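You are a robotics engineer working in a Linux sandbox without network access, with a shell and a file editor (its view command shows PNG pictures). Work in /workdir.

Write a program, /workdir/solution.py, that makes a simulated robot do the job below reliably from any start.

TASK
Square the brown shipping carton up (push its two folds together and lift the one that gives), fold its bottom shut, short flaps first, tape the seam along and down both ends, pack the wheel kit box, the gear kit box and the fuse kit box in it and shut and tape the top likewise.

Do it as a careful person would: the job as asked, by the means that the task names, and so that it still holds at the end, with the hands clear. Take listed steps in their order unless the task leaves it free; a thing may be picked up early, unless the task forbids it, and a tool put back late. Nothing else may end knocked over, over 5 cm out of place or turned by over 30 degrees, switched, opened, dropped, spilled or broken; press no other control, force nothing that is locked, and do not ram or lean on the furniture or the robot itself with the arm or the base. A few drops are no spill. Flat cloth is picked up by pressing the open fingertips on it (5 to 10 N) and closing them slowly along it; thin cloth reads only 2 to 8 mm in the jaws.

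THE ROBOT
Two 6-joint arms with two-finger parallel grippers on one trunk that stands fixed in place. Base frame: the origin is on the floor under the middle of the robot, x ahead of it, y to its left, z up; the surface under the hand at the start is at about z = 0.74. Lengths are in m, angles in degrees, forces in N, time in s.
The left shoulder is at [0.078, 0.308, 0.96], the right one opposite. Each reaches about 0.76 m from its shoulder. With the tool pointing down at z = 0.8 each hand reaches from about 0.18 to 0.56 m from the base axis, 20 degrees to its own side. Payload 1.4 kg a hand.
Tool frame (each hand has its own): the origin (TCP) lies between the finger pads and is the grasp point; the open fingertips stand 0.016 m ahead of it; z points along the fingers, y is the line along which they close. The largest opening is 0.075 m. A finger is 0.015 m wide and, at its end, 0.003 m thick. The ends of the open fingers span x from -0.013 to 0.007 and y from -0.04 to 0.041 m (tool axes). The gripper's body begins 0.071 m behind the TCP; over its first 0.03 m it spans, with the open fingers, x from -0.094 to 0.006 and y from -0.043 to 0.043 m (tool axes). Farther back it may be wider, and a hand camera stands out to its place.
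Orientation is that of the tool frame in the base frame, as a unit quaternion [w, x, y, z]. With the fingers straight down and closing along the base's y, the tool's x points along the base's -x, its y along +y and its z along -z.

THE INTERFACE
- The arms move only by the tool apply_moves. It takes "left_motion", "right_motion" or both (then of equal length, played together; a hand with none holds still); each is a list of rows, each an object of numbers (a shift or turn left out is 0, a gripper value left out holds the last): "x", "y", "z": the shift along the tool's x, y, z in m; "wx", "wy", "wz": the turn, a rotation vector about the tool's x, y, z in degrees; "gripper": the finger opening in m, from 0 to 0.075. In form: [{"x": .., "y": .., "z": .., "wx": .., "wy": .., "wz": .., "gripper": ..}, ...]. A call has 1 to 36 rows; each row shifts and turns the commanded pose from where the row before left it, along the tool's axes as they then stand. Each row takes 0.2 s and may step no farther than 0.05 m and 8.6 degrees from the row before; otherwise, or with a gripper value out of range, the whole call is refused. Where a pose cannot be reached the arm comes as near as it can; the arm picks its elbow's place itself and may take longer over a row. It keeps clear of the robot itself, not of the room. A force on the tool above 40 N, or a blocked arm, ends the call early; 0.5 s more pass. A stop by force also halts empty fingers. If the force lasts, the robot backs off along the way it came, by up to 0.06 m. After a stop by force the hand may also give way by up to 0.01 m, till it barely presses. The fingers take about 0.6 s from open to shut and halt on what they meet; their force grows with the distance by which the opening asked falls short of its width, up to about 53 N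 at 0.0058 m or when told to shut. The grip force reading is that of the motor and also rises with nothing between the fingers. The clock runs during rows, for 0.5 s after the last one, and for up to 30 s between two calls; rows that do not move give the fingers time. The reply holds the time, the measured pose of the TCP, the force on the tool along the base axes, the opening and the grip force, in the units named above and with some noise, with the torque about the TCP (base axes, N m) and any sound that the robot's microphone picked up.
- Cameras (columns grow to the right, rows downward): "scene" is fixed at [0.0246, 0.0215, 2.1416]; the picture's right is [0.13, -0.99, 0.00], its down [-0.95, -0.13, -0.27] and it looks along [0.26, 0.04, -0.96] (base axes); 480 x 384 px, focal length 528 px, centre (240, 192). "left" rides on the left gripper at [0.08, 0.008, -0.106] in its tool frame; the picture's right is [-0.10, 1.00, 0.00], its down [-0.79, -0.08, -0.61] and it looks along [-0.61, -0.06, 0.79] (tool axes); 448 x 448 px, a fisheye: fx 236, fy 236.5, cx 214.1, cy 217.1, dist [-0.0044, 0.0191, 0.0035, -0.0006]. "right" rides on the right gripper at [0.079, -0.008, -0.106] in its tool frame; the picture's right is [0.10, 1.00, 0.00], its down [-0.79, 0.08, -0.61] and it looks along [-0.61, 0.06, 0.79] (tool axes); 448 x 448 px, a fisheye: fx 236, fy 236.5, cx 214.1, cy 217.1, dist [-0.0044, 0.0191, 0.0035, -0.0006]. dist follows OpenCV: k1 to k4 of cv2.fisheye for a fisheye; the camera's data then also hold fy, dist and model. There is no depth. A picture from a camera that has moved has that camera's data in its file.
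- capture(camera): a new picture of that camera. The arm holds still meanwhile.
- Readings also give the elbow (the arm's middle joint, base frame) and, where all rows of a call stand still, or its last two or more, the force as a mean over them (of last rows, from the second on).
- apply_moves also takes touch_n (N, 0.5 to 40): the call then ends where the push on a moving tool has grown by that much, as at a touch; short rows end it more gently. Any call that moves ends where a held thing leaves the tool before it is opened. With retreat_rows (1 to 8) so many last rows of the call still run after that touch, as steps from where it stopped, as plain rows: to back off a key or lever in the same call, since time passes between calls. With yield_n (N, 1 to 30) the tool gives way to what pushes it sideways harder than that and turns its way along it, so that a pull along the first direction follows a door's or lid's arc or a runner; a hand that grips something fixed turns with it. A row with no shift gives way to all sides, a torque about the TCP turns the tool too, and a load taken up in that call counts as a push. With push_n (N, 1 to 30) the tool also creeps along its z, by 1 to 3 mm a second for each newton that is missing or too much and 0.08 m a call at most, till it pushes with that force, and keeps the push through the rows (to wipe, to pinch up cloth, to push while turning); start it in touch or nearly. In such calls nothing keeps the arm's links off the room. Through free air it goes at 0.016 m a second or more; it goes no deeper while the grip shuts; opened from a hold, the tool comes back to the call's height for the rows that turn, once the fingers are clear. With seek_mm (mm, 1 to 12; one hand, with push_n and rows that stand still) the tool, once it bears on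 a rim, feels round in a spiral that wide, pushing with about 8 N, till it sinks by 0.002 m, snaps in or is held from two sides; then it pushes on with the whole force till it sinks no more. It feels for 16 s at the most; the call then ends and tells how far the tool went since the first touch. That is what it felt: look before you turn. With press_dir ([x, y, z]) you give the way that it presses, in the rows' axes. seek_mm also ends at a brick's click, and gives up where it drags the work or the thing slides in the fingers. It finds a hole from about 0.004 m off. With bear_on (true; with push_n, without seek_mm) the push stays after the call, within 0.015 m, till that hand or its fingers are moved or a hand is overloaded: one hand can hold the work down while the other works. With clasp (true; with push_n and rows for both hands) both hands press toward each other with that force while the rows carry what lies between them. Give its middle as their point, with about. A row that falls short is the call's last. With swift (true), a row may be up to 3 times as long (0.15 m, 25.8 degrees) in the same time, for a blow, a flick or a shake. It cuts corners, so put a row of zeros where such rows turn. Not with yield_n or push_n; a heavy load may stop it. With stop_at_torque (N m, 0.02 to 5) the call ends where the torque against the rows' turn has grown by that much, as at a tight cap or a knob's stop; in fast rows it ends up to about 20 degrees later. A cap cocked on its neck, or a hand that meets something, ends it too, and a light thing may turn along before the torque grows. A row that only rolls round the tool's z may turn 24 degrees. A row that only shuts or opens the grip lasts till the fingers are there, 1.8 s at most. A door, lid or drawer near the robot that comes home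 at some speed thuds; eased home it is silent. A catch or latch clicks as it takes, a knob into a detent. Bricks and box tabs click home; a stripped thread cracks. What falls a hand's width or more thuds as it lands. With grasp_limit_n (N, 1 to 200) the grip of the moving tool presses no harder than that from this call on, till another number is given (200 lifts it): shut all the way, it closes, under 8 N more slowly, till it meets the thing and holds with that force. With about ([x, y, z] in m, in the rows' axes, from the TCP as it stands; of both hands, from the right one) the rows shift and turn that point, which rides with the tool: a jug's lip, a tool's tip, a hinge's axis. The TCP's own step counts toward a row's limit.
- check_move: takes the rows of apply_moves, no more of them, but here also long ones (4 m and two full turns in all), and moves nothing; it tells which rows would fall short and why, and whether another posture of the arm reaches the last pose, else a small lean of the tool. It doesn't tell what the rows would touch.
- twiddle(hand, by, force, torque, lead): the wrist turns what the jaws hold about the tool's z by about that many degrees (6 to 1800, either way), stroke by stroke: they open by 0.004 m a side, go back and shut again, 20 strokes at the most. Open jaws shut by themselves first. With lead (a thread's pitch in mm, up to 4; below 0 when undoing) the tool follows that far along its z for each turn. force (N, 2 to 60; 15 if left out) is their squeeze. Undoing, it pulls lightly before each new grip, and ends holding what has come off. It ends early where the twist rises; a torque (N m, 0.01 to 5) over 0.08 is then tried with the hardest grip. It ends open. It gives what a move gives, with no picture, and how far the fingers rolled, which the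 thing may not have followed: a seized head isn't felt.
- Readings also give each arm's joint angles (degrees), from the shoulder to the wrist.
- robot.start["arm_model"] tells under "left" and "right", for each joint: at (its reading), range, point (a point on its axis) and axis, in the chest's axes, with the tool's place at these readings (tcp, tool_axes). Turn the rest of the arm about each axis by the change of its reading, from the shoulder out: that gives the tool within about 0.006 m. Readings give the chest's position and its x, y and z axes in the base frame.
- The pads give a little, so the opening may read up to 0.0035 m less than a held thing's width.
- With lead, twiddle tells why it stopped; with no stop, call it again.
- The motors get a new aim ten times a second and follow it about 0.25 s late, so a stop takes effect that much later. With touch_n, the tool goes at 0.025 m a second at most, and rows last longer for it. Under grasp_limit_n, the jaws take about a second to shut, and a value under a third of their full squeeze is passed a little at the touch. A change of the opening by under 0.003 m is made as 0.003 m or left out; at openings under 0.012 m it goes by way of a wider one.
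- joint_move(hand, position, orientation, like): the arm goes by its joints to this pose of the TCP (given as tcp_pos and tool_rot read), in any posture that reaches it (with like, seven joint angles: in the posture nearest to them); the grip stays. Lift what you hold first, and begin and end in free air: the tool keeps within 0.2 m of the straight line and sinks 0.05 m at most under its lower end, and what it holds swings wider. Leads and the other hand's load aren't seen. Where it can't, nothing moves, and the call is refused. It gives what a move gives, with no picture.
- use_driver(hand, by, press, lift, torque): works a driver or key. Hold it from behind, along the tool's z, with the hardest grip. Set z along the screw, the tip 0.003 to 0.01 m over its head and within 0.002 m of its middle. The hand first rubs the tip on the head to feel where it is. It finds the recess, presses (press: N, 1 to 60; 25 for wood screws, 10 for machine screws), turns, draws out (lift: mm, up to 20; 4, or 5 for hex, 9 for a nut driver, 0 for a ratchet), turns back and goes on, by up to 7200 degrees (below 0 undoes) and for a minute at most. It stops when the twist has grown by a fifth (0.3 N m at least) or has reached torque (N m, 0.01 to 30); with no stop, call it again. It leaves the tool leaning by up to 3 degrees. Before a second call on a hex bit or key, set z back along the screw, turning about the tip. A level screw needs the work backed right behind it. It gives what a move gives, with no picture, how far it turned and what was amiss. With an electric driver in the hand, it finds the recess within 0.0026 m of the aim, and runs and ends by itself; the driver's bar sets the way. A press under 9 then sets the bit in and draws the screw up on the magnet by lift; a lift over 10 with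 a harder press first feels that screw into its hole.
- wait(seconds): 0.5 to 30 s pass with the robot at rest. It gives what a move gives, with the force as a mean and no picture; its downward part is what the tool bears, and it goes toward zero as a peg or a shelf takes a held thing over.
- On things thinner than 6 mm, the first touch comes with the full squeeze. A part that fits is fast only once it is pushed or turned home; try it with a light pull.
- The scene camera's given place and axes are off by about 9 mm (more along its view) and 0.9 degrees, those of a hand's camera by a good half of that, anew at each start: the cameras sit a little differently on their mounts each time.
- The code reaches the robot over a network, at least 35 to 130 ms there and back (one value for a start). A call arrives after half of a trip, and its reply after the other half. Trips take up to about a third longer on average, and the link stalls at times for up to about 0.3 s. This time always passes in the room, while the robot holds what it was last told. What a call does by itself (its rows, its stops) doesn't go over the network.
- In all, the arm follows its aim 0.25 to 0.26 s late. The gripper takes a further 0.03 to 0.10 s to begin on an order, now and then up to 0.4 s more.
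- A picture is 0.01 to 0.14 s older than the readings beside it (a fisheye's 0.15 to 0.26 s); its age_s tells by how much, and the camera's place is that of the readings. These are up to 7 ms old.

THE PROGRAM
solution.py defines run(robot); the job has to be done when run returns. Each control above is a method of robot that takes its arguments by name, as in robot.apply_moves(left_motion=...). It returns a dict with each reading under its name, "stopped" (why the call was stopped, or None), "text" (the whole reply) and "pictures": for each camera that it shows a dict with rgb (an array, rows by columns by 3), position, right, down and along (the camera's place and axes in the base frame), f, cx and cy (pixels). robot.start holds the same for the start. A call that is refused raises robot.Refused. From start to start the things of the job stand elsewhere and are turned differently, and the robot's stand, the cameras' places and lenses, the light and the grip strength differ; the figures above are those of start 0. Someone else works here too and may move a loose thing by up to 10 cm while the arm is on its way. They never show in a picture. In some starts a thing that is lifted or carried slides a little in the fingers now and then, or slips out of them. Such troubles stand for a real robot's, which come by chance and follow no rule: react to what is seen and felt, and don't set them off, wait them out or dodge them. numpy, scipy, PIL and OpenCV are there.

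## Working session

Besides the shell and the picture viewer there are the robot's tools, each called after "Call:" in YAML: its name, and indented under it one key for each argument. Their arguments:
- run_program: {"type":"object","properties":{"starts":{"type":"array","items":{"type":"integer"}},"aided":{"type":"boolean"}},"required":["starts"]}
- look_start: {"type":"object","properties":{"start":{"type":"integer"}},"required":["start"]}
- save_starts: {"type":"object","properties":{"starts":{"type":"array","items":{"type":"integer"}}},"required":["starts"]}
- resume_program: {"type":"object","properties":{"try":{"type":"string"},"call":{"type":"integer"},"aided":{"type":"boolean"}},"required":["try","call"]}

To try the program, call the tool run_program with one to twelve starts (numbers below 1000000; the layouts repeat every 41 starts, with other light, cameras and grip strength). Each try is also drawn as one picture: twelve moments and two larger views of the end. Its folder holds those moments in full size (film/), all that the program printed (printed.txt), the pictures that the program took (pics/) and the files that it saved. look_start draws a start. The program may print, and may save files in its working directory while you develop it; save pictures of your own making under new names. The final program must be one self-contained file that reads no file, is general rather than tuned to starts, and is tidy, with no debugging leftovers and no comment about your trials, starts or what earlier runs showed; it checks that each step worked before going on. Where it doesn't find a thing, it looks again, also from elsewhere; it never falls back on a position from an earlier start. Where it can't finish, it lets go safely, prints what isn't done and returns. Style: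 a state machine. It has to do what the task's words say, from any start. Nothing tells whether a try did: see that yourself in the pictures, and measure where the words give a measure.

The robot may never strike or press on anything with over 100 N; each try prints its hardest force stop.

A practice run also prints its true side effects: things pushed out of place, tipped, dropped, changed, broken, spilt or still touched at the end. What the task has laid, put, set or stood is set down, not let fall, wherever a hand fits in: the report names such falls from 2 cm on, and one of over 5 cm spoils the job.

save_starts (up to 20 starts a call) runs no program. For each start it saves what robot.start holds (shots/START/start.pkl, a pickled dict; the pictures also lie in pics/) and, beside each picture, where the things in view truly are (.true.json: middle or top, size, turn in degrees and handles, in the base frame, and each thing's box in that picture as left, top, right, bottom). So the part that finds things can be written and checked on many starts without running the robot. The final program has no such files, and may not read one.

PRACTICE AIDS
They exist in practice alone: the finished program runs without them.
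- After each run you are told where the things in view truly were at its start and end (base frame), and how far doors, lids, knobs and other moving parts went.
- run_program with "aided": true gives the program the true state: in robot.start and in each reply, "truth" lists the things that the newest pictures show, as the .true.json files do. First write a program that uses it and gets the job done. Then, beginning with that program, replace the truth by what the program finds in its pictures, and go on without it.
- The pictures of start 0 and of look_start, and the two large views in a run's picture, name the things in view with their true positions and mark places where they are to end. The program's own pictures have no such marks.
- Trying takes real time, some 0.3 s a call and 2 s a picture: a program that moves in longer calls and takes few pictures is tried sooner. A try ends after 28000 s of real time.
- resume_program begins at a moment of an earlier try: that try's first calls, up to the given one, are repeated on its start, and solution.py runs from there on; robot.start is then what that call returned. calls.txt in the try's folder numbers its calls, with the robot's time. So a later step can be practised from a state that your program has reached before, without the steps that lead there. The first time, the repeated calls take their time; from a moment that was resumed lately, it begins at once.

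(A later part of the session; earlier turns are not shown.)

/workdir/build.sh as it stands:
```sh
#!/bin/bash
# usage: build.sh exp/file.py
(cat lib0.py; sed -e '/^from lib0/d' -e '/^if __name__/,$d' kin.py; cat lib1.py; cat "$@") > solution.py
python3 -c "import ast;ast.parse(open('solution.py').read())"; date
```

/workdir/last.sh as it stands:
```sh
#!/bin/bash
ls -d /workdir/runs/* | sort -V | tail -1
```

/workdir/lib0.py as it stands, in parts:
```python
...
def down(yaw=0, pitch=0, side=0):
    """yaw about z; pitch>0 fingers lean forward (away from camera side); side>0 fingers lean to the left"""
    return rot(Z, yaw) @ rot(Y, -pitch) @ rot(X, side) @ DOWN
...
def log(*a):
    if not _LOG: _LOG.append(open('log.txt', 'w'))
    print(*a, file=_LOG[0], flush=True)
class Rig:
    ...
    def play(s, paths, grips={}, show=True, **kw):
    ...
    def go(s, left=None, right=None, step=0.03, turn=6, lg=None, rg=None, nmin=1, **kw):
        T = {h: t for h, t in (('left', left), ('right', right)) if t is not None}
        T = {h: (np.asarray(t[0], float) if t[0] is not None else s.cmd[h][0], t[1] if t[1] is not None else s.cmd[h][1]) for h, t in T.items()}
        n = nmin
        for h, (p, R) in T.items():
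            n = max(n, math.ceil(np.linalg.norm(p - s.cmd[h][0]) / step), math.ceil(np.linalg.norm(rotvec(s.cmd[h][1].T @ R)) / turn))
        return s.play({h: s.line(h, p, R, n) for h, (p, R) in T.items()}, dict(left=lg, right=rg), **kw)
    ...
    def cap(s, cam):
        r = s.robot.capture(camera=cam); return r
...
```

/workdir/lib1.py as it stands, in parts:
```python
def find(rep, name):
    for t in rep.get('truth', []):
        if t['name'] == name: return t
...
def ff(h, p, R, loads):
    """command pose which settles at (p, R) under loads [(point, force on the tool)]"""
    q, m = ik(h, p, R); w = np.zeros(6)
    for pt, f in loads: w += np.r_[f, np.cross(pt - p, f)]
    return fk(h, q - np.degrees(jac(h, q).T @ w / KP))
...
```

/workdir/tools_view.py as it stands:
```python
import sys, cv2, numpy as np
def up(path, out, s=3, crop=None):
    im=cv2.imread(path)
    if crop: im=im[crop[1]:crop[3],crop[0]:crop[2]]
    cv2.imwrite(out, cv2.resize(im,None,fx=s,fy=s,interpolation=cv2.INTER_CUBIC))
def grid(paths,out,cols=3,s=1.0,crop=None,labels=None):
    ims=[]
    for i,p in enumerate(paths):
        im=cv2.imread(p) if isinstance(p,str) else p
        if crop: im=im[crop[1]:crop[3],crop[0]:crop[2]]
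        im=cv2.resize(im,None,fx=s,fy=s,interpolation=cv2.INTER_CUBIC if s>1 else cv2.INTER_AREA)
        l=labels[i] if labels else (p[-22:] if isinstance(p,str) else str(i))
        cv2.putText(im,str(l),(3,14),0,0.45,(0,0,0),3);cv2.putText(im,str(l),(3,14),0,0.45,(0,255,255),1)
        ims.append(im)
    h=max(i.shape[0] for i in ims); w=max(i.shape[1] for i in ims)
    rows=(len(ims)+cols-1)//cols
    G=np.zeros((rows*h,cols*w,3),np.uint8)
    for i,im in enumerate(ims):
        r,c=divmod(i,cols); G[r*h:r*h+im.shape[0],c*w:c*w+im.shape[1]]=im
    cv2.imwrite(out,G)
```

Call:
run_program:
  starts: [32]
  aided: true

```text
start 32: the program ran to its end; ended at 27 s after 23 calls; force stops 0; side effects: order carton is still touched; order carton right is still touched; order carton left is still touched; picture: runs/013_start32/film.png
truly, at the start (base frame, m): brown shipping carton middle [0.425, -0.16, 0.742], turned -90.0 degrees; wheel kit box middle [0.425, 0.185, 0.765], turned -90.0 degrees; brown shipping carton inside top [0.38, -0.16, 0.818], turned -90.0 degrees; gear kit box middle [0.517, 0.185, 0.768], turned -90.0 degrees; fuse kit box middle [0.337, 0.185, 0.762], turned -90.0 degrees; oak board middle [0.35, 0.44, 0.865], turned -90.0 degrees; battery lead middle [0.444, 0.623, 0.854], turned -90.0 degrees; brown shipping carton back wall middle [0.425, -0.31, 0.751], turned to 178.0 degrees (shut 90.0, open 0.0); battery lead middle [0.48, 0.623, 0.854], turned -90.0 degrees; brown shipping carton back bottom flap middle [0.336, -0.31, 0.751], turned to 0.0 degrees (shut 90.0, open 0.0); sanding block middle [0.51, 0.4, 0.865], turned -90.0 degrees; brown shipping carton back top flap middle [0.514, -0.31, 0.751], turned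 to 0.0 degrees (shut 90.0, open 0.0); brown shipping carton front bottom flap middle [0.336, -0.16, 0.742], turned to 0.0 degrees (shut 90.0, open 0.0); brown shipping carton left wall middle [0.425, -0.125, 0.748], turned to 2.0 degrees (shut 90.0, open 0.0); brown shipping carton left bottom flap middle [0.34, -0.125, 0.748], turned to 0.0 degrees (shut 90.0, open 0.0); brown shipping carton front top flap middle [0.514, -0.16, 0.742], turned to 0.0 degrees (shut 90.0, open 0.0)
truly, at the end (base frame, m): brown shipping carton middle [0.424, -0.147, 0.782], turned -88.0 degrees; wheel kit box middle [0.425, 0.185, 0.765], turned -90.0 degrees; brown shipping carton inside top [0.38, -0.121, 0.855], turned -88.0 degrees; gear kit box middle [0.517, 0.185, 0.768], turned -90.0 degrees; fuse kit box middle [0.337, 0.185, 0.762], turned -90.0 degrees; brown shipping carton left wall middle [0.423, -0.112, 0.776], turned to 2.0 degrees (shut 90.0, open 0.0); brown shipping carton right wall middle [0.431, -0.319, 0.852], turned to 2.0 degrees (shut 90.0, open 0.0); brown shipping carton left top flap middle [0.508, -0.109, 0.774], turned to 0.0 degrees (shut 90.0, open 0.0); brown shipping carton back wall middle [0.429, -0.284, 0.845], turned to 178.0 degrees (shut 90.0, open 0.0); brown shipping carton left bottom flap middle [0.338, -0.115, 0.777], turned to 0.0 degrees (shut 90.0, open 0.0); brown shipping carton right bottom flap middle [0.346, -0.321, 0.853], turned to -0.0 degrees (shut 90.0, open 0.0); brown shipping carton front top flap middle [0.513, -0.144, 0.781], turned to 0.0 degrees (shut 90.0, open 0.0); brown shipping carton back top flap middle [0.518, -0.281, 0.843], turned to 0.0 degrees (shut 90.0, open 0.0); brown shipping carton front bottom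 flap middle [0.335, -0.15, 0.784], turned to 0.1 degrees (shut 90.0, open 0.0); brown shipping carton back bottom flap middle [0.341, -0.286, 0.846], turned to 0.0 degrees (shut 90.0, open 0.0); red tape gun middle [0.429, -0.532, 0.769], turned 6.0 degrees
truly, parts that move: brown shipping carton back wall turns from 90 (shut) to 0 (open) degrees: 178 at the start, 178 to 178 on the way, 178 at the end; brown shipping carton back bottom flap turns from 90 (shut) to 0 (open) degrees: 0 at the start, 0 to 0 on the way, 0 at the end; brown shipping carton back top flap turns from 90 (shut) to 0 (open) degrees: 0 at the start, 0 to 0 on the way, 0 at the end; brown shipping carton front bottom flap turns from 90 (shut) to 0 (open) degrees: 0 at the start, 0 to 0.1 on the way, 0.1 at the end; brown shipping carton left wall turns from 90 (shut) to 0 (open) degrees: 2 at the start, 2 to 2 on the way, 2 at the end; brown shipping carton left bottom flap turns from 90 (shut) to 0 (open) degrees: 0 at the start, 0 to 0 on the way, 0 at the end; brown shipping carton front top flap turns from 90 (shut) to 0 (open) degrees: 0 at the start, 0 to 0 on the way, 0 at the end; brown shipping carton left top flap turns from 90 (shut) to 0 (open) degrees: 0 at the start, 0 to 0 on the way, 0 at the end
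```

View /workdir/runs/013_start32/film.png

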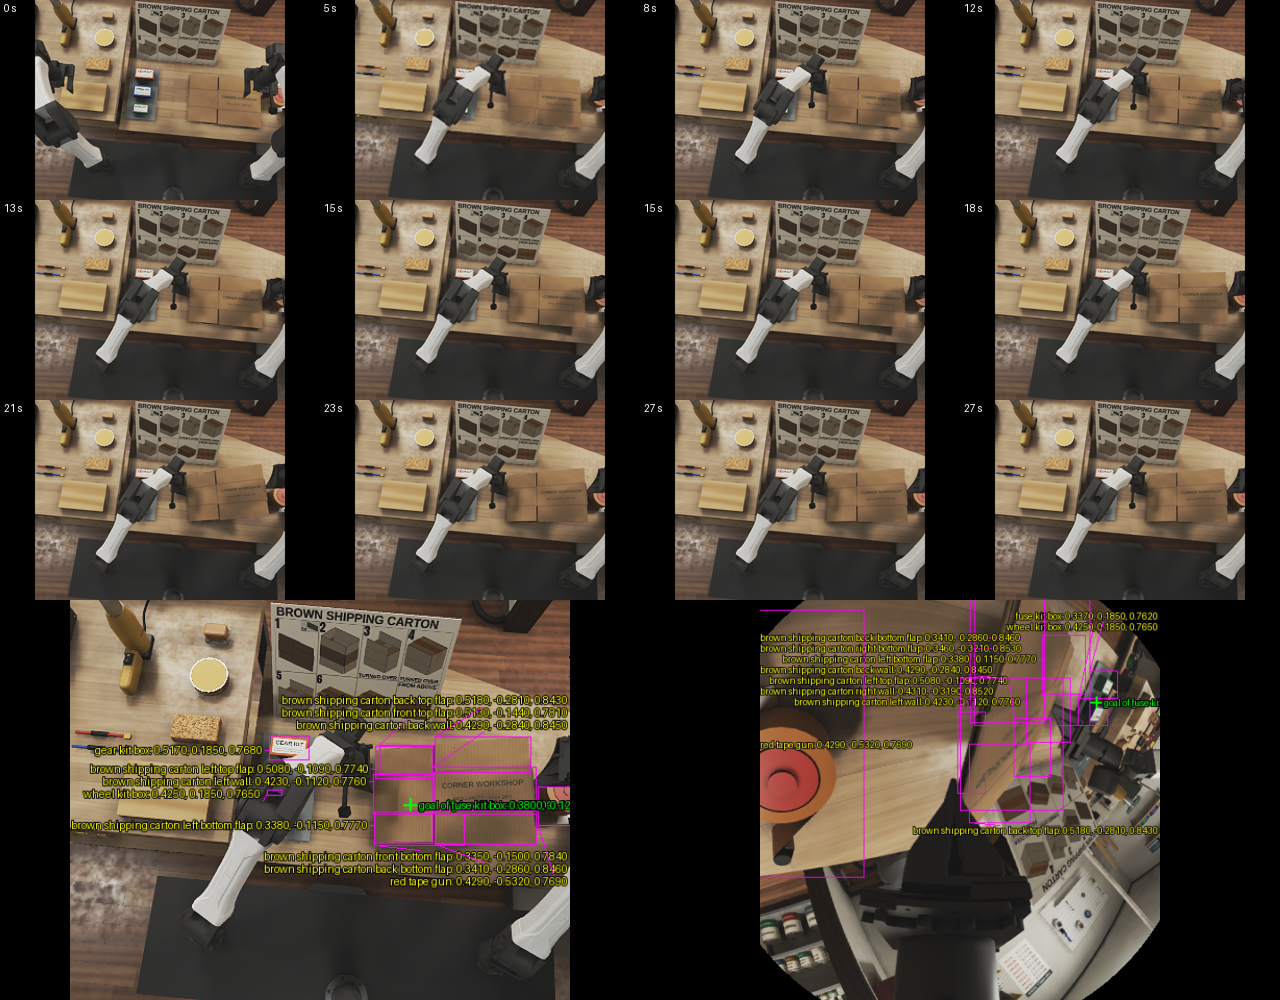

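```bash
cd /workdir && cut -c1-200 runs/013_start32/log.txt
```

```text
t4.4 l p[0.4227 -0.0207 0.8210] e[-2.3 9.3 1.0] er[1.5 -0.5 -0.6] F[-6.7 3.9 0.6] T[0.14, 0.01, -0.03] g0.0000/38 q[29, 48, 81, 33, 61, 33] 
t4.4 r p[0.4197 -0.4352 0.8238] e[-5.3 2.8 3.8] er[-0.7 0.6 -0.4] F[-7.2 4.3 -0.8] T[-0.05, 0.07, -0.05] g0.0000/38 q[-24, 47, 76, 63, 77, -24] 
t5.4 l p[0.4250 -0.0279 0.7881] e[-1.8 9.5 0.9] er[1.7 0.3 -0.1] F[-5.4 3.7 1.4] T[0.09, 0.02, -0.01] g0.0000/38 q[30, 53, 81, 28, 60, 35] 
t6.2 l p[0.4304 -0.0334 0.7868] e[3.6 5.7 6.1] er[0.7 -0.5 0.4] F[-3.1 3.3 1.8] T[0.08, 0.0, 0.02] g0.0000/37 q[30, 53, 81, 25, 60, 36] 
t7.2 r p[0.4237 -0.4376 0.7936] e[-5.0 2.3 8.6] er[-0.6 0.9 -0.3] F[-4.4 2.9 1.5] T[-0.02, 0.11, -0.06] g0.0000/38 q[-24, 51, 76, 60, 77, -24] 
t8.1 r p[0.4305 -0.4410 0.7860] e[0.8 -0.8 11.9] er[-1.1 -0.3 0.0] F[-0.5 1.4 2.2] T[-0.02, 0.11, -0.04] g0.0000/38 q[-24, 51, 76, 57, 76, -25] 
      C [0.425, -0.16, 0.742] y-90.0 t0; C back bottom=0; C back top=0; C back wall=178; C front bottom=0; C front top=0; C inside [0.38, -0.16, 0.818] y-90.0 tNone; C left bottom=0; C left top=0; C l
t10.0 l p[0.4318 -0.0362 0.7564] e[5.0 2.9 9.7] er[0.4 -0.9 0.2] F[-2.7 2.3 2.4] T[0.08, 0.0, 0.01] g0.0000/37 q[30, 57, 81, 21, 60, 36] 
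t10.0 r p[0.4343 -0.4333 0.7632] e[4.6 6.9 21.1] er[1.7 -1.0 -0.1] F[-2.7 1.2 4.2] T[-0.04, -0.05, 0.03] g0.0000/38 q[-24, 55, 76, 54, 74, -25] 
t11.6 l p[0.4307 -0.0460 0.7537] e[3.9 11.1 7.0] er[0.3 -0.5 0.2] F[-7.6 8.1 5.1] T[-0.07, -0.07, -0.07] g0.0000/37 q[31, 58, 79, 21, 60, 37] 
t11.6 r p[0.4343 -0.4309 0.7548] e[4.6 -12.7 12.7] er[-0.7 -1.3 -0.4] F[4.9 -6.3 5.9] T[0.09, 0.08, 0.05] g0.0000/38 q[-23, 54, 80, 51, 76, -23] 
      C [0.425, -0.165, 0.742] y-90.0 t0; C back bottom=0; C back top=0; C back wall=178; C front bottom=0; C front top=0; C inside [0.38, -0.165, 0.819] y-90.0 tNone; C left bottom=0; C left top=0; C
t13.3 r p[0.4312 -0.4294 0.7626] e[1.5 -21.3 -18.3] er[-4.9 -0.7 0.2] F[-0.3 -4.0 -3.7] T[-0.07, -0.11, -0.07] g0.0000/37 q[-23, 54, 78, 53, 76, -24] 
      C [0.422, -0.164, 0.744] y-90.0 t1; C back bottom=0; C back top=0; C back wall=178; C front bottom=0; C front top=0; C inside [0.377, -0.163, 0.82] y-90.0 tNone; C left bottom=0; C left top=0; C
t15.1 r p[0.4307 -0.4262 0.7981] e[1.0 -33.1 -19.0] er[-8.0 -0.4 0.3] F[0.5 -5.7 -2.7] T[-0.24, 0.0, -0.1] g0.0000/38 q[-23, 51, 75, 60, 74, -24] 
      C [0.421, -0.164, 0.754] y-90.0 t6; C back bottom=0; C back top=0; C back wall=178; C front bottom=0; C front top=0; C inside [0.376, -0.155, 0.83] y-90.0 tNone; C left bottom=0; C left top=0; C
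t17.8 r p[0.4391 -0.4112 0.8520] e[9.4 -73.0 -20.0] er[-15.1 -4.2 0.4] F[1.5 -14.5 0.5] T[-0.36, 0.08, 0.03] g0.0000/37 q[-22, 45, 73, 66, 70, -24] 
      C [0.423, -0.16, 0.77] y-88.0 t15; C back bottom=0; C back top=0; C back wall=178; C front bottom=0; C front top=0; C inside [0.377, -0.142, 0.844] y-88.0 tNone; C left bottom=0; C left top=0; C
t20.6 r p[0.4694 -0.3886 0.8716] e[39.7 -125.4 -20.5] er[-26.5 -13.1 -0.7] F[6.4 -26.6 6.5] T[-0.55, 0.21, 0.16] g0.0000/37 q[-18, 40, 76, 59, 69, -22] 
      C [0.433, -0.149, 0.777] y-83.0 t18; C back bottom=0; C back top=0; C back wall=178; C front bottom=0; C front top=0; C inside [0.385, -0.131, 0.849] y-83.0 tNone; C left bottom=0; C left top=0;
t23.1 r p[0.4440 -0.3940 0.8845] e[14.3 -50.8 -7.6] er[-11.9 -7.0 0.2] F[-6.6 -6.0 2.8] T[-0.24, -0.03, -0.14] g0.0000/38 q[-24, 47, 65, 77, 58, -30] 
      C [0.424, -0.147, 0.782] y-88.0 t21; C back bottom=0; C back top=0; C back wall=178; C front bottom=0; C front top=0; C inside [0.38, -0.122, 0.854] y-88.0 tNone; C left bottom=0; C left top=0; 
      C [0.424, -0.147, 0.782] y-88.0 t21; C back bottom=0; C back top=0; C back wall=178; C front bottom=0; C front top=0; C inside [0.38, -0.121, 0.855] y-88.0 tNone; C left bottom=0; C left top=0; 
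```

```bash
cd /workdir && ls runs/013_start32/pics/*.png && python3 -c "
from tools_view import *
import glob
p=sorted(glob.glob('runs/013_start32/pics/*right.png'))[-1:]+sorted(glob.glob('runs/013_start32/pics/*left.png'))[-1:]
grid(p,'v/a.png',2,1.7)"
```

```text
runs/013_start32/pics/000_left.png
runs/013_start32/pics/000_right.png
runs/013_start32/pics/000_scene.png
runs/013_start32/pics/007_scene.png
runs/013_start32/pics/009_right.png
runs/013_start32/pics/010_left.png
runs/013_start32/pics/012_scene.png
runs/013_start32/pics/014_scene.png
runs/013_start32/pics/016_scene.png
runs/013_start32/pics/018_scene.png
runs/013_start32/pics/020_scene.png
runs/013_start32/pics/022_scene.png
runs/013_start32/pics/024_scene.png
```

View /workdir/v/a.png

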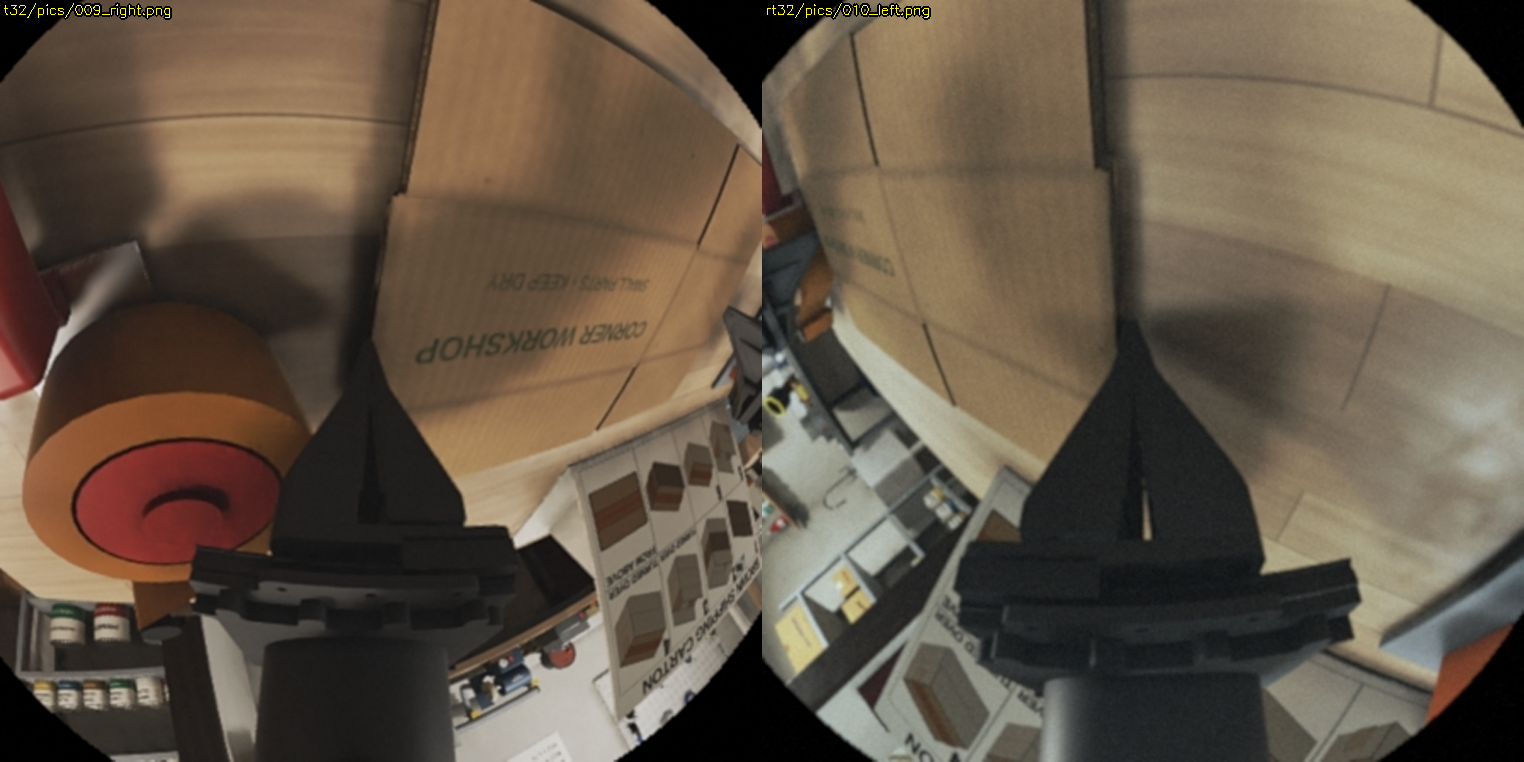

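```bash
cd /workdir && cat >> lib1.py <<'EOF'
def tip_cmd(h, tip, R, force=(0, 0, 0)):
    """command so that the closed fingertips rest at tip with this force ON the tool"""
    p = np.asarray(tip, float) - 0.016 * R[:, 2]
    return ff(h, p, R, [(np.asarray(tip, float), np.asarray(force, float))])
def walls(rep):
    c = find(rep, 'brown shipping carton'); out = []
    if c: out.append('C %s y%s t%s' % (c['centre'], c['yaw'], c['tilt']))
    for t in rep.get('truth', []):
        if 'carton' in t['name'] and 'now' in t:
            w = t['name'].split()[3:]
            out.append('%s%s=%.1f' % (w[0][0].upper() if w[0] != 'back' else 'B', w[1][0], t['now']))
    log('      ', ' '.join(sorted(out)))
EOF
cat > exp/e10.py <<'EOF'
def run(robot):
    g = Rig(robot)
    C = np.array([0.425, -0.16, 0.74])
    L = C + 0.11 * Y; Rf = C - 0.26 * Y
    RL = down(0, 0, -35); RR = down(0, 0, 5)
    g.go(left=tip_cmd('left', L + 0.055 * Y + 0.06 * Z, RL), right=tip_cmd('right', Rf - 0.02 * Y + 0.06 * Z, RR), lg=0, rg=0)
    g.go(left=tip_cmd('left', L + 0.045 * Y, RL, 8 * Z), right=tip_cmd('right', Rf - 0.02 * Y, RR, 10 * Z), step=0.01)
    g.go(right=tip_cmd('right', Rf + 0.045 * Y, RR, 8 * Z - 4 * Y), step=0.01)
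    walls(g.cap('scene'))
    L = L + 0.045 * Y; Rf = Rf + 0.045 * Y
    for F in (10, 16, 22, 28):
        g.go(left=tip_cmd('left', L, RL, 6 * Z + F * Y), right=tip_cmd('right', Rf, RR, 6 * Z - F * Y), step=0.006)
        walls(g.cap('scene'))
    g.cap('right'); g.cap('left')
    for z in (0.004, 0.01, 0.02):
        g.go(right=tip_cmd('right', Rf + z * Z, RR, -3 * Z - F * Y), step=0.004)
        walls(g.cap('scene'))
    g.cap('right'); g.cap('left')
EOF
./build.sh exp/e10.py
```

```text
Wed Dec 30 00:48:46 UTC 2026
```

Call:
run_program:
  starts: [32]
  aided: true

```text
start 32: the program ran to its end; ended at 23 s after 22 calls; force stops 0; side effects: order carton is still touched; order carton back is still touched; picture: runs/014_start32/film.png
truly, at the start (base frame, m): brown shipping carton middle [0.425, -0.16, 0.742], turned -90.0 degrees; wheel kit box middle [0.425, 0.185, 0.765], turned -90.0 degrees; brown shipping carton inside top [0.38, -0.16, 0.818], turned -90.0 degrees; gear kit box middle [0.517, 0.185, 0.768], turned -90.0 degrees; fuse kit box middle [0.337, 0.185, 0.762], turned -90.0 degrees; oak board middle [0.35, 0.44, 0.865], turned -90.0 degrees; battery lead middle [0.444, 0.623, 0.854], turned -90.0 degrees; brown shipping carton back wall middle [0.425, -0.31, 0.751], turned to 178.0 degrees (shut 90.0, open 0.0); battery lead middle [0.48, 0.623, 0.854], turned -90.0 degrees; brown shipping carton back bottom flap middle [0.336, -0.31, 0.751], turned to 0.0 degrees (shut 90.0, open 0.0); sanding block middle [0.51, 0.4, 0.865], turned -90.0 degrees; brown shipping carton back top flap middle [0.514, -0.31, 0.751], turned to 0.0 degrees (shut 90.0, open 0.0); brown shipping carton front bottom flap middle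 [0.336, -0.16, 0.742], turned to 0.0 degrees (shut 90.0, open 0.0); brown shipping carton left wall middle [0.425, -0.125, 0.748], turned to 2.0 degrees (shut 90.0, open 0.0); brown shipping carton left bottom flap middle [0.34, -0.125, 0.748], turned to 0.0 degrees (shut 90.0, open 0.0); brown shipping carton front top flap middle [0.514, -0.16, 0.742], turned to 0.0 degrees (shut 90.0, open 0.0)
truly, at the end (base frame, m): brown shipping carton middle [0.424, -0.121, 0.742], turned -88.0 degrees; wheel kit box middle [0.425, 0.185, 0.765], turned -90.0 degrees; brown shipping carton inside top [0.379, -0.123, 0.819], turned -88.0 degrees; gear kit box middle [0.517, 0.185, 0.768], turned -90.0 degrees; fuse kit box middle [0.337, 0.185, 0.762], turned -90.0 degrees; brown shipping carton right wall middle [0.431, -0.306, 0.753], turned to 8.9 degrees (shut 90.0, open 0.0); brown shipping carton left wall middle [0.422, -0.085, 0.757], turned to 8.9 degrees (shut 90.0, open 0.0); brown shipping carton left bottom flap middle [0.337, -0.089, 0.757], turned to 0.0 degrees (shut 90.0, open 0.0); brown shipping carton back wall middle [0.43, -0.269, 0.769], turned to 171.1 degrees (shut 90.0, open 0.0); brown shipping carton right bottom flap middle [0.347, -0.309, 0.753], turned to -0.0 degrees (shut 90.0, open 0.0); brown shipping carton left top flap middle [0.507, -0.081, 0.757], turned to 0.0 degrees (shut 90.0, open 0.0); red tape gun middle [0.43, -0.523, 0.769], turned 10.0 degrees; brown shipping carton back bottom flap middle [0.341, -0.273, 0.769], turned to 0.0 degrees (shut 90.0, open 0.0); brown shipping carton front bottom flap middle [0.335, -0.125, 0.742], turned to 0.0 degrees (shut 90.0, open 0.0); brown shipping carton back top flap middle [0.519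, -0.265, 0.769], turned to 0.0 degrees (shut 90.0, open 0.0); brown shipping carton front top flap middle [0.512, -0.117, 0.742], turned to 0.0 degrees (shut 90.0, open 0.0)
truly, parts that move: brown shipping carton back wall turns from 90 (shut) to 0 (open) degrees: 178 at the start, 171.1 to 178 on the way, 171.1 at the end; brown shipping carton back bottom flap turns from 90 (shut) to 0 (open) degrees: 0 at the start, 0 to 0 on the way, 0 at the end; brown shipping carton back top flap turns from 90 (shut) to 0 (open) degrees: 0 at the start, 0 to 0 on the way, 0 at the end; brown shipping carton front bottom flap turns from 90 (shut) to 0 (open) degrees: 0 at the start, 0 to 0 on the way, 0 at the end; brown shipping carton left wall turns from 90 (shut) to 0 (open) degrees: 2 at the start, 2 to 8.9 on the way, 8.9 at the end; brown shipping carton left bottom flap turns from 90 (shut) to 0 (open) degrees: 0 at the start, 0 to 0 on the way, 0 at the end; brown shipping carton front top flap turns from 90 (shut) to 0 (open) degrees: 0 at the start, 0 to 0 on the way, 0 at the end; brown shipping carton left top flap turns from 90 (shut) to 0 (open) degrees: 0 at the start, 0 to 0 on the way, 0 at the end
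```

```bash
cd /workdir && cut -c1-200 $(./last.sh)/log.txt
```

```text
t4.2 l p[0.4203 0.0233 0.8126] e[-4.7 9.1 -0.5] er[1.6 -0.1 -0.4] F[-6.7 3.2 0.7] T[0.13, 0.02, -0.03] g0.0000/38 q[25, 45, 88, 32, 60, 28] 
t4.2 r p[0.4181 -0.4385 0.8199] e[-6.9 2.9 4.0] er[-0.4 0.7 -0.5] F[-7.3 3.6 -0.7] T[-0.04, 0.08, -0.05] g0.0000/38 q[-21, 43, 82, 57, 86, -20] 
t7.0 l p[0.4185 0.0210 0.7528] e[10.8 -3.3 35.4] er[-3.0 -1.3 -0.1] F[-3.9 6.0 13.2] T[0.07, -0.05, -0.02] g0.0000/38 q[25, 53, 88, 25, 61, 29] 
t7.0 r p[0.4209 -0.4377 0.7542] e[7.6 -0.7 24.2] er[-0.1 -1.7 -0.3] F[-1.8 1.0 10.5] T[-0.04, -0.05, -0.02] g0.0000/38 q[-21, 51, 85, 47, 85, -21] 
t9.4 r p[0.4246 -0.4132 0.7544] e[12.2 -57.3 17.5] er[-10.9 -2.3 0.2] F[3.7 -11.9 10.0] T[-0.15, -0.05, 0.02] g0.0000/37 q[-15, 48, 91, 41, 92, -15] 
       Bb=0.0 Bt=0.0 Bw=178.0 C [0.424, -0.152, 0.742] y-89.0 t0 Fb=0.0 Ft=0.0 Lb=0.0 Lt=0.0 Lw=2.0
t12.2 l p[0.4201 -0.0056 0.7539] e[7.1 18.0 4.2] er[2.8 -0.9 1.5] F[-5.5 7.9 5.8] T[0.03, -0.13, -0.02] g0.0000/38 q[28, 54, 88, 20, 59, 31] 
t12.2 r p[0.4275 -0.3831 0.7549] e[18.3 -55.4 11.9] er[-11.1 -4.1 -0.3] F[5.8 -13.0 6.5] T[-0.06, 0.1, -0.05] g0.0000/38 q[-13, 47, 92, 42, 87, -12] 
       Bb=0.0 Bt=0.0 Bw=178.0 C [0.422, -0.123, 0.742] y-88.0 t0 Fb=0.0 Ft=0.0 Lb=0.0 Lt=0.0 Lw=2.0
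t13.9 l p[0.4198 -0.0073 0.7543] e[9.3 40.8 -11.3] er[7.1 0.3 3.6] F[-7.2 14.9 4.6] T[0.04, -0.13, -0.05] g0.0000/37 q[28, 54, 88, 20, 59, 31] 
t13.9 r p[0.4273 -0.3808 0.7548] e[24.8 -80.7 8.6] er[-16.1 -5.9 0.0] F[3.0 -17.7 6.4] T[-0.06, -0.01, -0.01] g0.0000/38 q[-12, 47, 92, 42, 87, -12] 
       Bb=0.0 Bt=0.0 Bw=178.0 C [0.423, -0.123, 0.742] y-88.0 t0 Fb=0.0 Ft=0.0 Lb=0.0 Lt=0.0 Lw=2.0
t15.6 l p[0.4195 -0.0089 0.7551] e[13.7 62.8 -27.5] er[11.4 1.1 5.7] F[-2.8 19.2 3.5] T[0.05, -0.06, -0.1] g0.0000/37 q[28, 54, 88, 20, 59, 31] 
t15.6 r p[0.4273 -0.3788 0.7547] e[32.3 -105.5 3.5] er[-20.9 -7.9 0.7] F[3.3 -24.2 7.5] T[0.06, 0.06, 0.12] g0.0000/37 q[-12, 47, 92, 42, 86, -12] 
       Bb=0.0 Bt=0.0 Bw=178.0 C [0.423, -0.123, 0.742] y-88.0 t0 Fb=0.0 Ft=0.0 Lb=0.0 Lt=0.0 Lw=2.0
t17.3 l p[0.4130 -0.0106 0.7559] e[13.9 83.4 -44.6] er[16.3 3.0 7.8] F[-5.6 23.8 5.4] T[0.32, -0.33, -0.03] g0.0000/37 q[28, 54, 88, 21, 59, 31] 
t17.3 r p[0.4273 -0.3766 0.7545] e[40.4 -128.9 -3.3] er[-25.6 -10.2 1.6] F[2.1 -29.9 8.7] T[0.07, -0.04, 0.08] g0.0000/38 q[-12, 47, 92, 42, 86, -12] 
       Bb=0.0 Bt=0.0 Bw=178.0 C [0.423, -0.123, 0.742] y-88.0 t0 Fb=0.0 Ft=0.0 Lb=0.0 Lt=0.0 Lw=2.0
t19.7 r p[0.4287 -0.3752 0.7558] e[31.3 -127.5 -26.2] er[-25.8 -8.4 1.5] F[-0.7 -27.4 -1.5] T[-0.13, 0.02, 0.08] g0.0000/37 q[-12, 47, 92, 42, 86, -12] 
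       Bb=0.0 Bt=0.0 Bw=177.9 C [0.423, -0.121, 0.742] y-88.0 t0 Fb=0.0 Ft=0.0 Lb=0.0 Lt=0.0 Lw=2.1 Rb=-0.0 Rw=2.1
t20.8 r p[0.4309 -0.3750 0.7586] e[33.1 -127.3 -29.5] er[-25.8 -8.6 1.6] F[1.0 -27.8 -2.7] T[-0.15, -0.06, 0.1] g0.0000/37 q[-12, 47, 91, 42, 86, -12] 
       Bb=0.0 Bt=0.0 Bw=176.8 C [0.423, -0.121, 0.742] y-88.0 t0 Fb=0.0 Ft=0.0 Lb=0.0 Lt=0.0 Lw=3.2 Rb=-0.0 Rw=3.2
t22.1 r p[0.4313 -0.3733 0.7734] e[32.9 -125.5 -25.0] er[-25.9 -8.8 1.7] F[0.5 -26.4 -0.3] T[-0.29, -0.05, 0.19] g0.0000/37 q[-11, 45, 91, 44, 86, -12] 
       Bb=0.0 Bt=0.0 Bw=171.1 C [0.424, -0.121, 0.742] y-88.0 t0 Fb=0.0 Ft=0.0 Lb=0.0 Lt=0.0 Lw=8.9 Rb=-0.0 Rw=8.9
```

```bash
cd /workdir && cat > exp/e11.py <<'EOF'
def run(robot):
    g = Rig(robot)
    C = np.array([0.425, -0.16, 0.74])
    L = C + 0.155 * Y; Rf = C - 0.215 * Y
    RL = down(0, 0, -35); RR = down(0, 0, 5)
    g.cmd['left'] = tip_cmd('left', L, RL, 6 * Z + 28 * Y); g.cmd['right'] = tip_cmd('right', Rf + 0.02 * Z, RR, -3 * Z - 28 * Y)
    def arc(a):
        F = np.interp(a, [9, 20, 40, 90], [28, 10, 5, 3]); t = math.radians(a)
        return tip_cmd('left', L, down(0, 0, -35 - a / 9), 6 * Z + F * Y), tip_cmd('right', Rf + 0.15 * (1 - math.cos(t)) * Y + (0.15 * math.sin(t) - 0.004) * Z, down(0, 0, 5 + a / 6), -1 * Z - F * Y)
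    for a0, a1 in [(9, 21), (21, 45), (45, 90)]:
        P = [arc(a) for a in np.linspace(a0, a1, 13)[1:]]
        g.play({'left': [p[0] for p in P], 'right': [p[1] for p in P]})
        walls(g.cap('scene'))
    g.cap('right')
    g.go(right=(g.cmd['right'][0] - 0.1 * Y, None), step=0.01)
    walls(g.cap('scene'))
    robot.wait(seconds=5)
    walls(g.cap('scene')); g.cap('right')
EOF
./build.sh exp/e11.py; cat runs/014_start32/calls.txt | tail -5
```

```text
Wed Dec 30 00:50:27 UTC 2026
18 20.9 s capture
19 22.1 s apply_moves
20 22.2 s capture
21 22.4 s capture
22 22.5 s capture
```

Call:
resume_program:
  try: "014_start32"
  call: 19
  aided: true

```text
start 32: the program ran to its end; ended at 40 s after 12 calls; force stops 0; side effects: none; picture: runs/015_start32/film.png
truly, at the start (base frame, m): brown shipping carton middle [0.425, -0.16, 0.742], turned -90.0 degrees; wheel kit box middle [0.425, 0.185, 0.765], turned -90.0 degrees; brown shipping carton inside top [0.38, -0.16, 0.818], turned -90.0 degrees; gear kit box middle [0.517, 0.185, 0.768], turned -90.0 degrees; fuse kit box middle [0.337, 0.185, 0.762], turned -90.0 degrees; oak board middle [0.35, 0.44, 0.865], turned -90.0 degrees; battery lead middle [0.444, 0.623, 0.854], turned -90.0 degrees; brown shipping carton back wall middle [0.425, -0.31, 0.751], turned to 178.0 degrees (shut 90.0, open 0.0); battery lead middle [0.48, 0.623, 0.854], turned -90.0 degrees; brown shipping carton back bottom flap middle [0.336, -0.31, 0.751], turned to 0.0 degrees (shut 90.0, open 0.0); sanding block middle [0.51, 0.4, 0.865], turned -90.0 degrees; brown shipping carton back top flap middle [0.514, -0.31, 0.751], turned to 0.0 degrees (shut 90.0, open 0.0); brown shipping carton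 front bottom flap middle [0.336, -0.16, 0.742], turned to 0.0 degrees (shut 90.0, open 0.0); brown shipping carton left wall middle [0.425, -0.125, 0.748], turned to 2.0 degrees (shut 90.0, open 0.0); brown shipping carton left bottom flap middle [0.34, -0.125, 0.748], turned to 0.0 degrees (shut 90.0, open 0.0); brown shipping carton front top flap middle [0.514, -0.16, 0.742], turned to 0.0 degrees (shut 90.0, open 0.0)
truly, at the end (base frame, m): brown shipping carton middle [0.422, -0.123, 0.742], turned -89.0 degrees; wheel kit box middle [0.425, 0.185, 0.765], turned -90.0 degrees; brown shipping carton inside top [0.377, -0.124, 0.818], turned -89.0 degrees; gear kit box middle [0.517, 0.185, 0.768], turned -90.0 degrees; fuse kit box middle [0.337, 0.185, 0.762], turned -90.0 degrees; brown shipping carton left wall middle [0.421, -0.076, 0.785], turned to 31.6 degrees (shut 90.0, open 0.0); brown shipping carton back wall middle [0.423, -0.251, 0.824], turned to 148.4 degrees (shut 90.0, open 0.0); brown shipping carton left bottom flap middle [0.336, -0.077, 0.785], turned to -0.0 degrees (shut 90.0, open 0.0); brown shipping carton left top flap middle [0.506, -0.075, 0.785], turned to 0.0 degrees (shut 90.0, open 0.0); brown shipping carton right wall middle [0.424, -0.298, 0.781], turned to 31.6 degrees (shut 90.0, open 0.0); brown shipping carton back top flap middle [0.512, -0.25, 0.824], turned to 0.0 degrees (shut 90.0, open 0.0); brown shipping carton back bottom flap middle [0.335, -0.252, 0.824], turned to 0.0 degrees (shut 90.0, open 0.0); brown shipping carton front bottom flap middle [0.333, -0.124, 0.742], turned to 0.5 degrees (shut 90.0, open 0.0); brown shipping carton right top flap middle [0.509, -0.297, 0.781], turned to -0.0 degrees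 (shut 90.0, open 0.0); brown shipping carton right bottom flap middle [0.339, -0.299, 0.781], turned to -0.0 degrees (shut 90.0, open 0.0); brown shipping carton front top flap middle [0.511, -0.122, 0.742], turned to 0.1 degrees (shut 90.0, open 0.0)
truly, parts that move: brown shipping carton back wall turns from 90 (shut) to 0 (open) degrees: 178 at the start, 90.2 to 178 on the way, 148.4 at the end; brown shipping carton back bottom flap turns from 90 (shut) to 0 (open) degrees: 0 at the start, 0 to 0 on the way, 0 at the end; brown shipping carton back top flap turns from 90 (shut) to 0 (open) degrees: 0 at the start, 0 to 0 on the way, 0 at the end; brown shipping carton front bottom flap turns from 90 (shut) to 0 (open) degrees: 0 at the start, 0 to 0.5 on the way, 0.5 at the end; brown shipping carton left wall turns from 90 (shut) to 0 (open) degrees: 2 at the start, 2 to 89.8 on the way, 31.6 at the end; brown shipping carton left bottom flap turns from 90 (shut) to 0 (open) degrees: 0 at the start, 0 to 0 on the way, -0 at the end; brown shipping carton front top flap turns from 90 (shut) to 0 (open) degrees: 0 at the start, 0 to 0.1 on the way, 0.1 at the end; brown shipping carton left top flap turns from 90 (shut) to 0 (open) degrees: 0 at the start, 0 to 0 on the way, 0 at the end
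```

```bash
cd /workdir && cut -c1-200 $(./last.sh)/log.txt
```

```text
t25.2 l p[0.4109 -0.0034 0.7540] e[-1.6 17.1 6.0] er[3.7 1.8 1.2] F[0.2 6.0 6.7] T[0.19, 0.04, 0.0] g0.0000/38 q[27, 54, 88, 21, 57, 31] 
t25.2 r p[0.4271 -0.3747 0.7955] e[8.8 -53.8 -15.5] er[-12.7 -2.1 0.8] F[0.6 -9.6 -1.9] T[-0.35, -0.08, -0.02] g0.0000/37 q[-12, 43, 89, 49, 86, -13] 
       Bb=0.0 Bt=0.0 Bw=162.6 C [0.422, -0.121, 0.742] y-88.0 t0 Fb=0.0 Ft=0.1 Lb=0.0 Lt=0.0 Lw=17.4
t28.3 l p[0.4115 -0.0010 0.7529] e[-1.2 -1.9 17.9] er[-0.3 1.0 -0.4] F[-3.4 2.4 7.4] T[0.06, 0.05, -0.02] g0.0000/38 q[26, 54, 90, 19, 54, 31] 
t28.3 r p[0.4242 -0.3467 0.8507] e[1.2 -34.8 -11.9] er[-7.1 -0.5 0.3] F[-0.3 -6.8 -0.6] T[-0.21, -0.05, 0.05] g0.0000/37 q[-10, 37, 86, 59, 80, -11] 
       Bb=0.0 Bt=0.0 Bw=138.3 C [0.422, -0.121, 0.742] y-89.0 t0 Fb=0.0 Ft=0.1 Lb=0.0 Lt=0.0 Lw=41.7 Rb=-0.0
t31.4 l p[0.4129 0.0021 0.7515] e[0.5 -7.4 22.6] er[-2.1 0.5 -1.0] F[-1.0 0.8 6.8] T[0.07, 0.04, 0.0] g0.0000/37 q[24, 55, 92, 14, 50, 31] 
t31.4 r p[0.4216 -0.2313 0.8958] e[-2.8 -14.6 -11.1] er[-3.0 1.6 0.1] F[2.6 -2.1 -1.5] T[-0.1, 0.0, 0.03] g0.0000/37 q[2, 34, 83, 65, 70, 2] 
       Bb=0.0 Bt=0.0 Bw=90.3 C [0.423, -0.121, 0.753] y-89.0 t4 Fb=0.0 Ft=0.1 Lb=0.0 Lt=0.0 Lw=89.7 Rb=-0.0 Rt=-0.0
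t34.3 r p[0.4245 -0.3171 0.9092] e[0.1 -0.4 2.3] er[-1.2 -0.8 -0.6] F[-7.9 2.3 -1.9] T[-0.02, -0.03, -0.1] g0.0000/37 q[-11, 34, 78, 71, 69, -11] 
       Bb=0.0 Bt=0.0 Bw=134.3 C [0.422, -0.123, 0.742] y-89.0 t0 Fb=0.5 Ft=0.1 Lb=-0.0 Lt=0.0 Lw=45.7 Rb=-0.0 Rt=-0.0 Rw=45.7
       Bb=0.0 Bt=0.0 Bw=148.4 C [0.422, -0.123, 0.742] y-89.0 t0 Fb=0.5 Ft=0.1 Lb=-0.0 Lt=0.0 Lw=31.6 Rb=-0.0 Rt=-0.0 Rw=31.6
```

```bash
cd /workdir
cat runs/015_start32/calls.txt | tail -13; cat > exp/e12.py <<'EOF'
def run(robot):
    g = Rig(robot)
    C = np.array([0.425, -0.16, 0.74])
    L = C + 0.155 * Y; Rf = C - 0.215 * Y
    RL = down(0, 0, -35); RR = down(0, 0, 5)
    def arc(a):
        F = np.interp(a, [9, 20, 40, 90], [28, 10, 5, 3]); t = math.radians(a)
        return tip_cmd('left', L, down(0, 0, -35 - a / 9), 6 * Z + F * Y), tip_cmd('right', Rf + 0.15 * (1 - math.cos(t)) * Y + (0.15 * math.sin(t) - 0.004) * Z, down(0, 0, 5 + a / 6), -1 * Z - F * Y)
    g.cmd['left'], g.cmd['right'] = arc(45)
    def arc2(a):
        t = math.radians(a)
        return tip_cmd('left', L, down(0, 0, -35 - a / 5), 6 * Z + 3 * Y), tip_cmd('right', Rf + 0.15 * (1 - math.cos(t)) * Y + (0.15 * math.sin(t) - 0.03) * Z, down(0, 0, 0), 2 * Z - 2 * Y)
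    def to(a0, a1):
        P = [arc2(a) for a in np.linspace(a0, a1, 13)[1:]]
        g.go(left=P[0][0], right=P[0][1], step=0.01)
        g.play({'left': [p[0] for p in P], 'right': [p[1] for p in P]})
        walls(g.cap('scene'))
    to(45, 90)
    robot.wait(seconds=15)
    walls(g.cap('scene'))
    to(90, 30)
    to(30, 90)
    to(90, 105)
    to(105, 120)
    to(120, 30)
    robot.wait(seconds=5)
    walls(g.cap('scene'))
EOF
./build.sh exp/e12.py
```

```text
19 22.1 s apply_moves
20 25.2 s apply_moves
21 25.3 s capture
22 28.3 s apply_moves
23 28.4 s capture
24 31.4 s apply_moves
25 31.5 s capture
26 31.6 s capture
27 34.3 s apply_moves
28 34.4 s capture
29 40.0 s wait
30 40.1 s capture
31 40.2 s capture
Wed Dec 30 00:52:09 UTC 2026
```

Call:
resume_program:
  try: "015_start32"
  call: 22
  aided: true

```text
start 32: the program ran to its end; ended at 75 s after 22 calls; force stops 0; side effects: order carton left is still touched; picture: runs/016_start32/film.png
truly, at the start (base frame, m): brown shipping carton middle [0.425, -0.16, 0.742], turned -90.0 degrees; wheel kit box middle [0.425, 0.185, 0.765], turned -90.0 degrees; brown shipping carton inside top [0.38, -0.16, 0.818], turned -90.0 degrees; gear kit box middle [0.517, 0.185, 0.768], turned -90.0 degrees; fuse kit box middle [0.337, 0.185, 0.762], turned -90.0 degrees; oak board middle [0.35, 0.44, 0.865], turned -90.0 degrees; battery lead middle [0.444, 0.623, 0.854], turned -90.0 degrees; brown shipping carton back wall middle [0.425, -0.31, 0.751], turned to 178.0 degrees (shut 90.0, open 0.0); battery lead middle [0.48, 0.623, 0.854], turned -90.0 degrees; brown shipping carton back bottom flap middle [0.336, -0.31, 0.751], turned to 0.0 degrees (shut 90.0, open 0.0); sanding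 block middle [0.51, 0.4, 0.865], turned -90.0 degrees; brown shipping carton back top flap middle [0.514, -0.31, 0.751], turned to 0.0 degrees (shut 90.0, open 0.0); brown shipping carton front bottom flap middle [0.336, -0.16, 0.742], turned to 0.0 degrees (shut 90.0, open 0.0); brown shipping carton left wall middle [0.425, -0.125, 0.748], turned to 2.0 degrees (shut 90.0, open 0.0); brown shipping carton left bottom flap middle [0.34, -0.125, 0.748], turned to 0.0 degrees (shut 90.0, open 0.0); brown shipping carton front top flap middle [0.514, -0.16, 0.742], turned to 0.0 degrees (shut 90.0, open 0.0)
truly, at the end (base frame, m): brown shipping carton middle [0.423, -0.12, 0.742], turned -88.0 degrees; wheel kit box middle [0.425, 0.185, 0.765], turned -90.0 degrees; brown shipping carton inside top [0.379, -0.122, 0.819], turned -88.0 degrees; gear kit box middle [0.517, 0.185, 0.768], turned -90.0 degrees; fuse kit box middle [0.337, 0.185, 0.762], turned -90.0 degrees; brown shipping carton left wall middle [0.421, -0.043, 0.812], turned to 62.3 degrees (shut 90.0, open 0.0); brown shipping carton right wall middle [0.428, -0.267, 0.809], turned to 62.3 degrees (shut 90.0, open 0.0); brown shipping carton left bottom flap middle [0.336, -0.046, 0.812], turned to 0.0 degrees (shut 90.0, open 0.0); brown shipping carton right bottom flap middle [0.343, -0.269, 0.809], turned to -0.0 degrees (shut 90.0, open 0.0); brown shipping carton left top flap middle [0.506, -0.041, 0.812], turned to 1.0 degrees (shut 90.0, open 0.0); brown shipping carton right top flap middle [0.513, -0.264, 0.809], turned to -0.0 degrees (shut 90.0, open 0.0); brown shipping carton front bottom flap middle [0.334, -0.122, 0.742], turned to 0.2 degrees (shut 90.0, open 0.0); brown shipping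 carton front top flap middle [0.512, -0.117, 0.743], turned to 0.7 degrees (shut 90.0, open 0.0); brown shipping carton back wall middle [0.425, -0.19, 0.879], turned to 117.7 degrees (shut 90.0, open 0.0); red tape gun middle [0.43, -0.523, 0.769], turned 10.0 degrees; order board middle [0.425, 0.185, 0.744], turned -90.0 degrees
truly, parts that move: brown shipping carton back wall turns from 90 (shut) to 0 (open) degrees: 178 at the start, 54.7 to 178 on the way, 117.7 at the end; brown shipping carton back bottom flap turns from 90 (shut) to 0 (open) degrees: 0 at the start, 0 to 0 on the way, 0 at the end; brown shipping carton back top flap turns from 90 (shut) to 0 (open) degrees: 0 at the start, 0 to 0 on the way, 0 at the end; brown shipping carton front bottom flap turns from 90 (shut) to 0 (open) degrees: 0 at the start, 0 to 0.2 on the way, 0.2 at the end; brown shipping carton left wall turns from 90 (shut) to 0 (open) degrees: 2 at the start, 2 to 125.3 on the way, 62.3 at the end; brown shipping carton left bottom flap turns from 90 (shut) to 0 (open) degrees: 0 at the start, 0 to 0 on the way, 0 at the end; brown shipping carton front top flap turns from 90 (shut) to 0 (open) degrees: 0 at the start, 0 to 0.7 on the way, 0.7 at the end; brown shipping carton right wall turns from 90 (shut) to 0 (open) degrees: 8.7 at the start, 8.7 to 125.3 on the way, 62.3 at the end
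```

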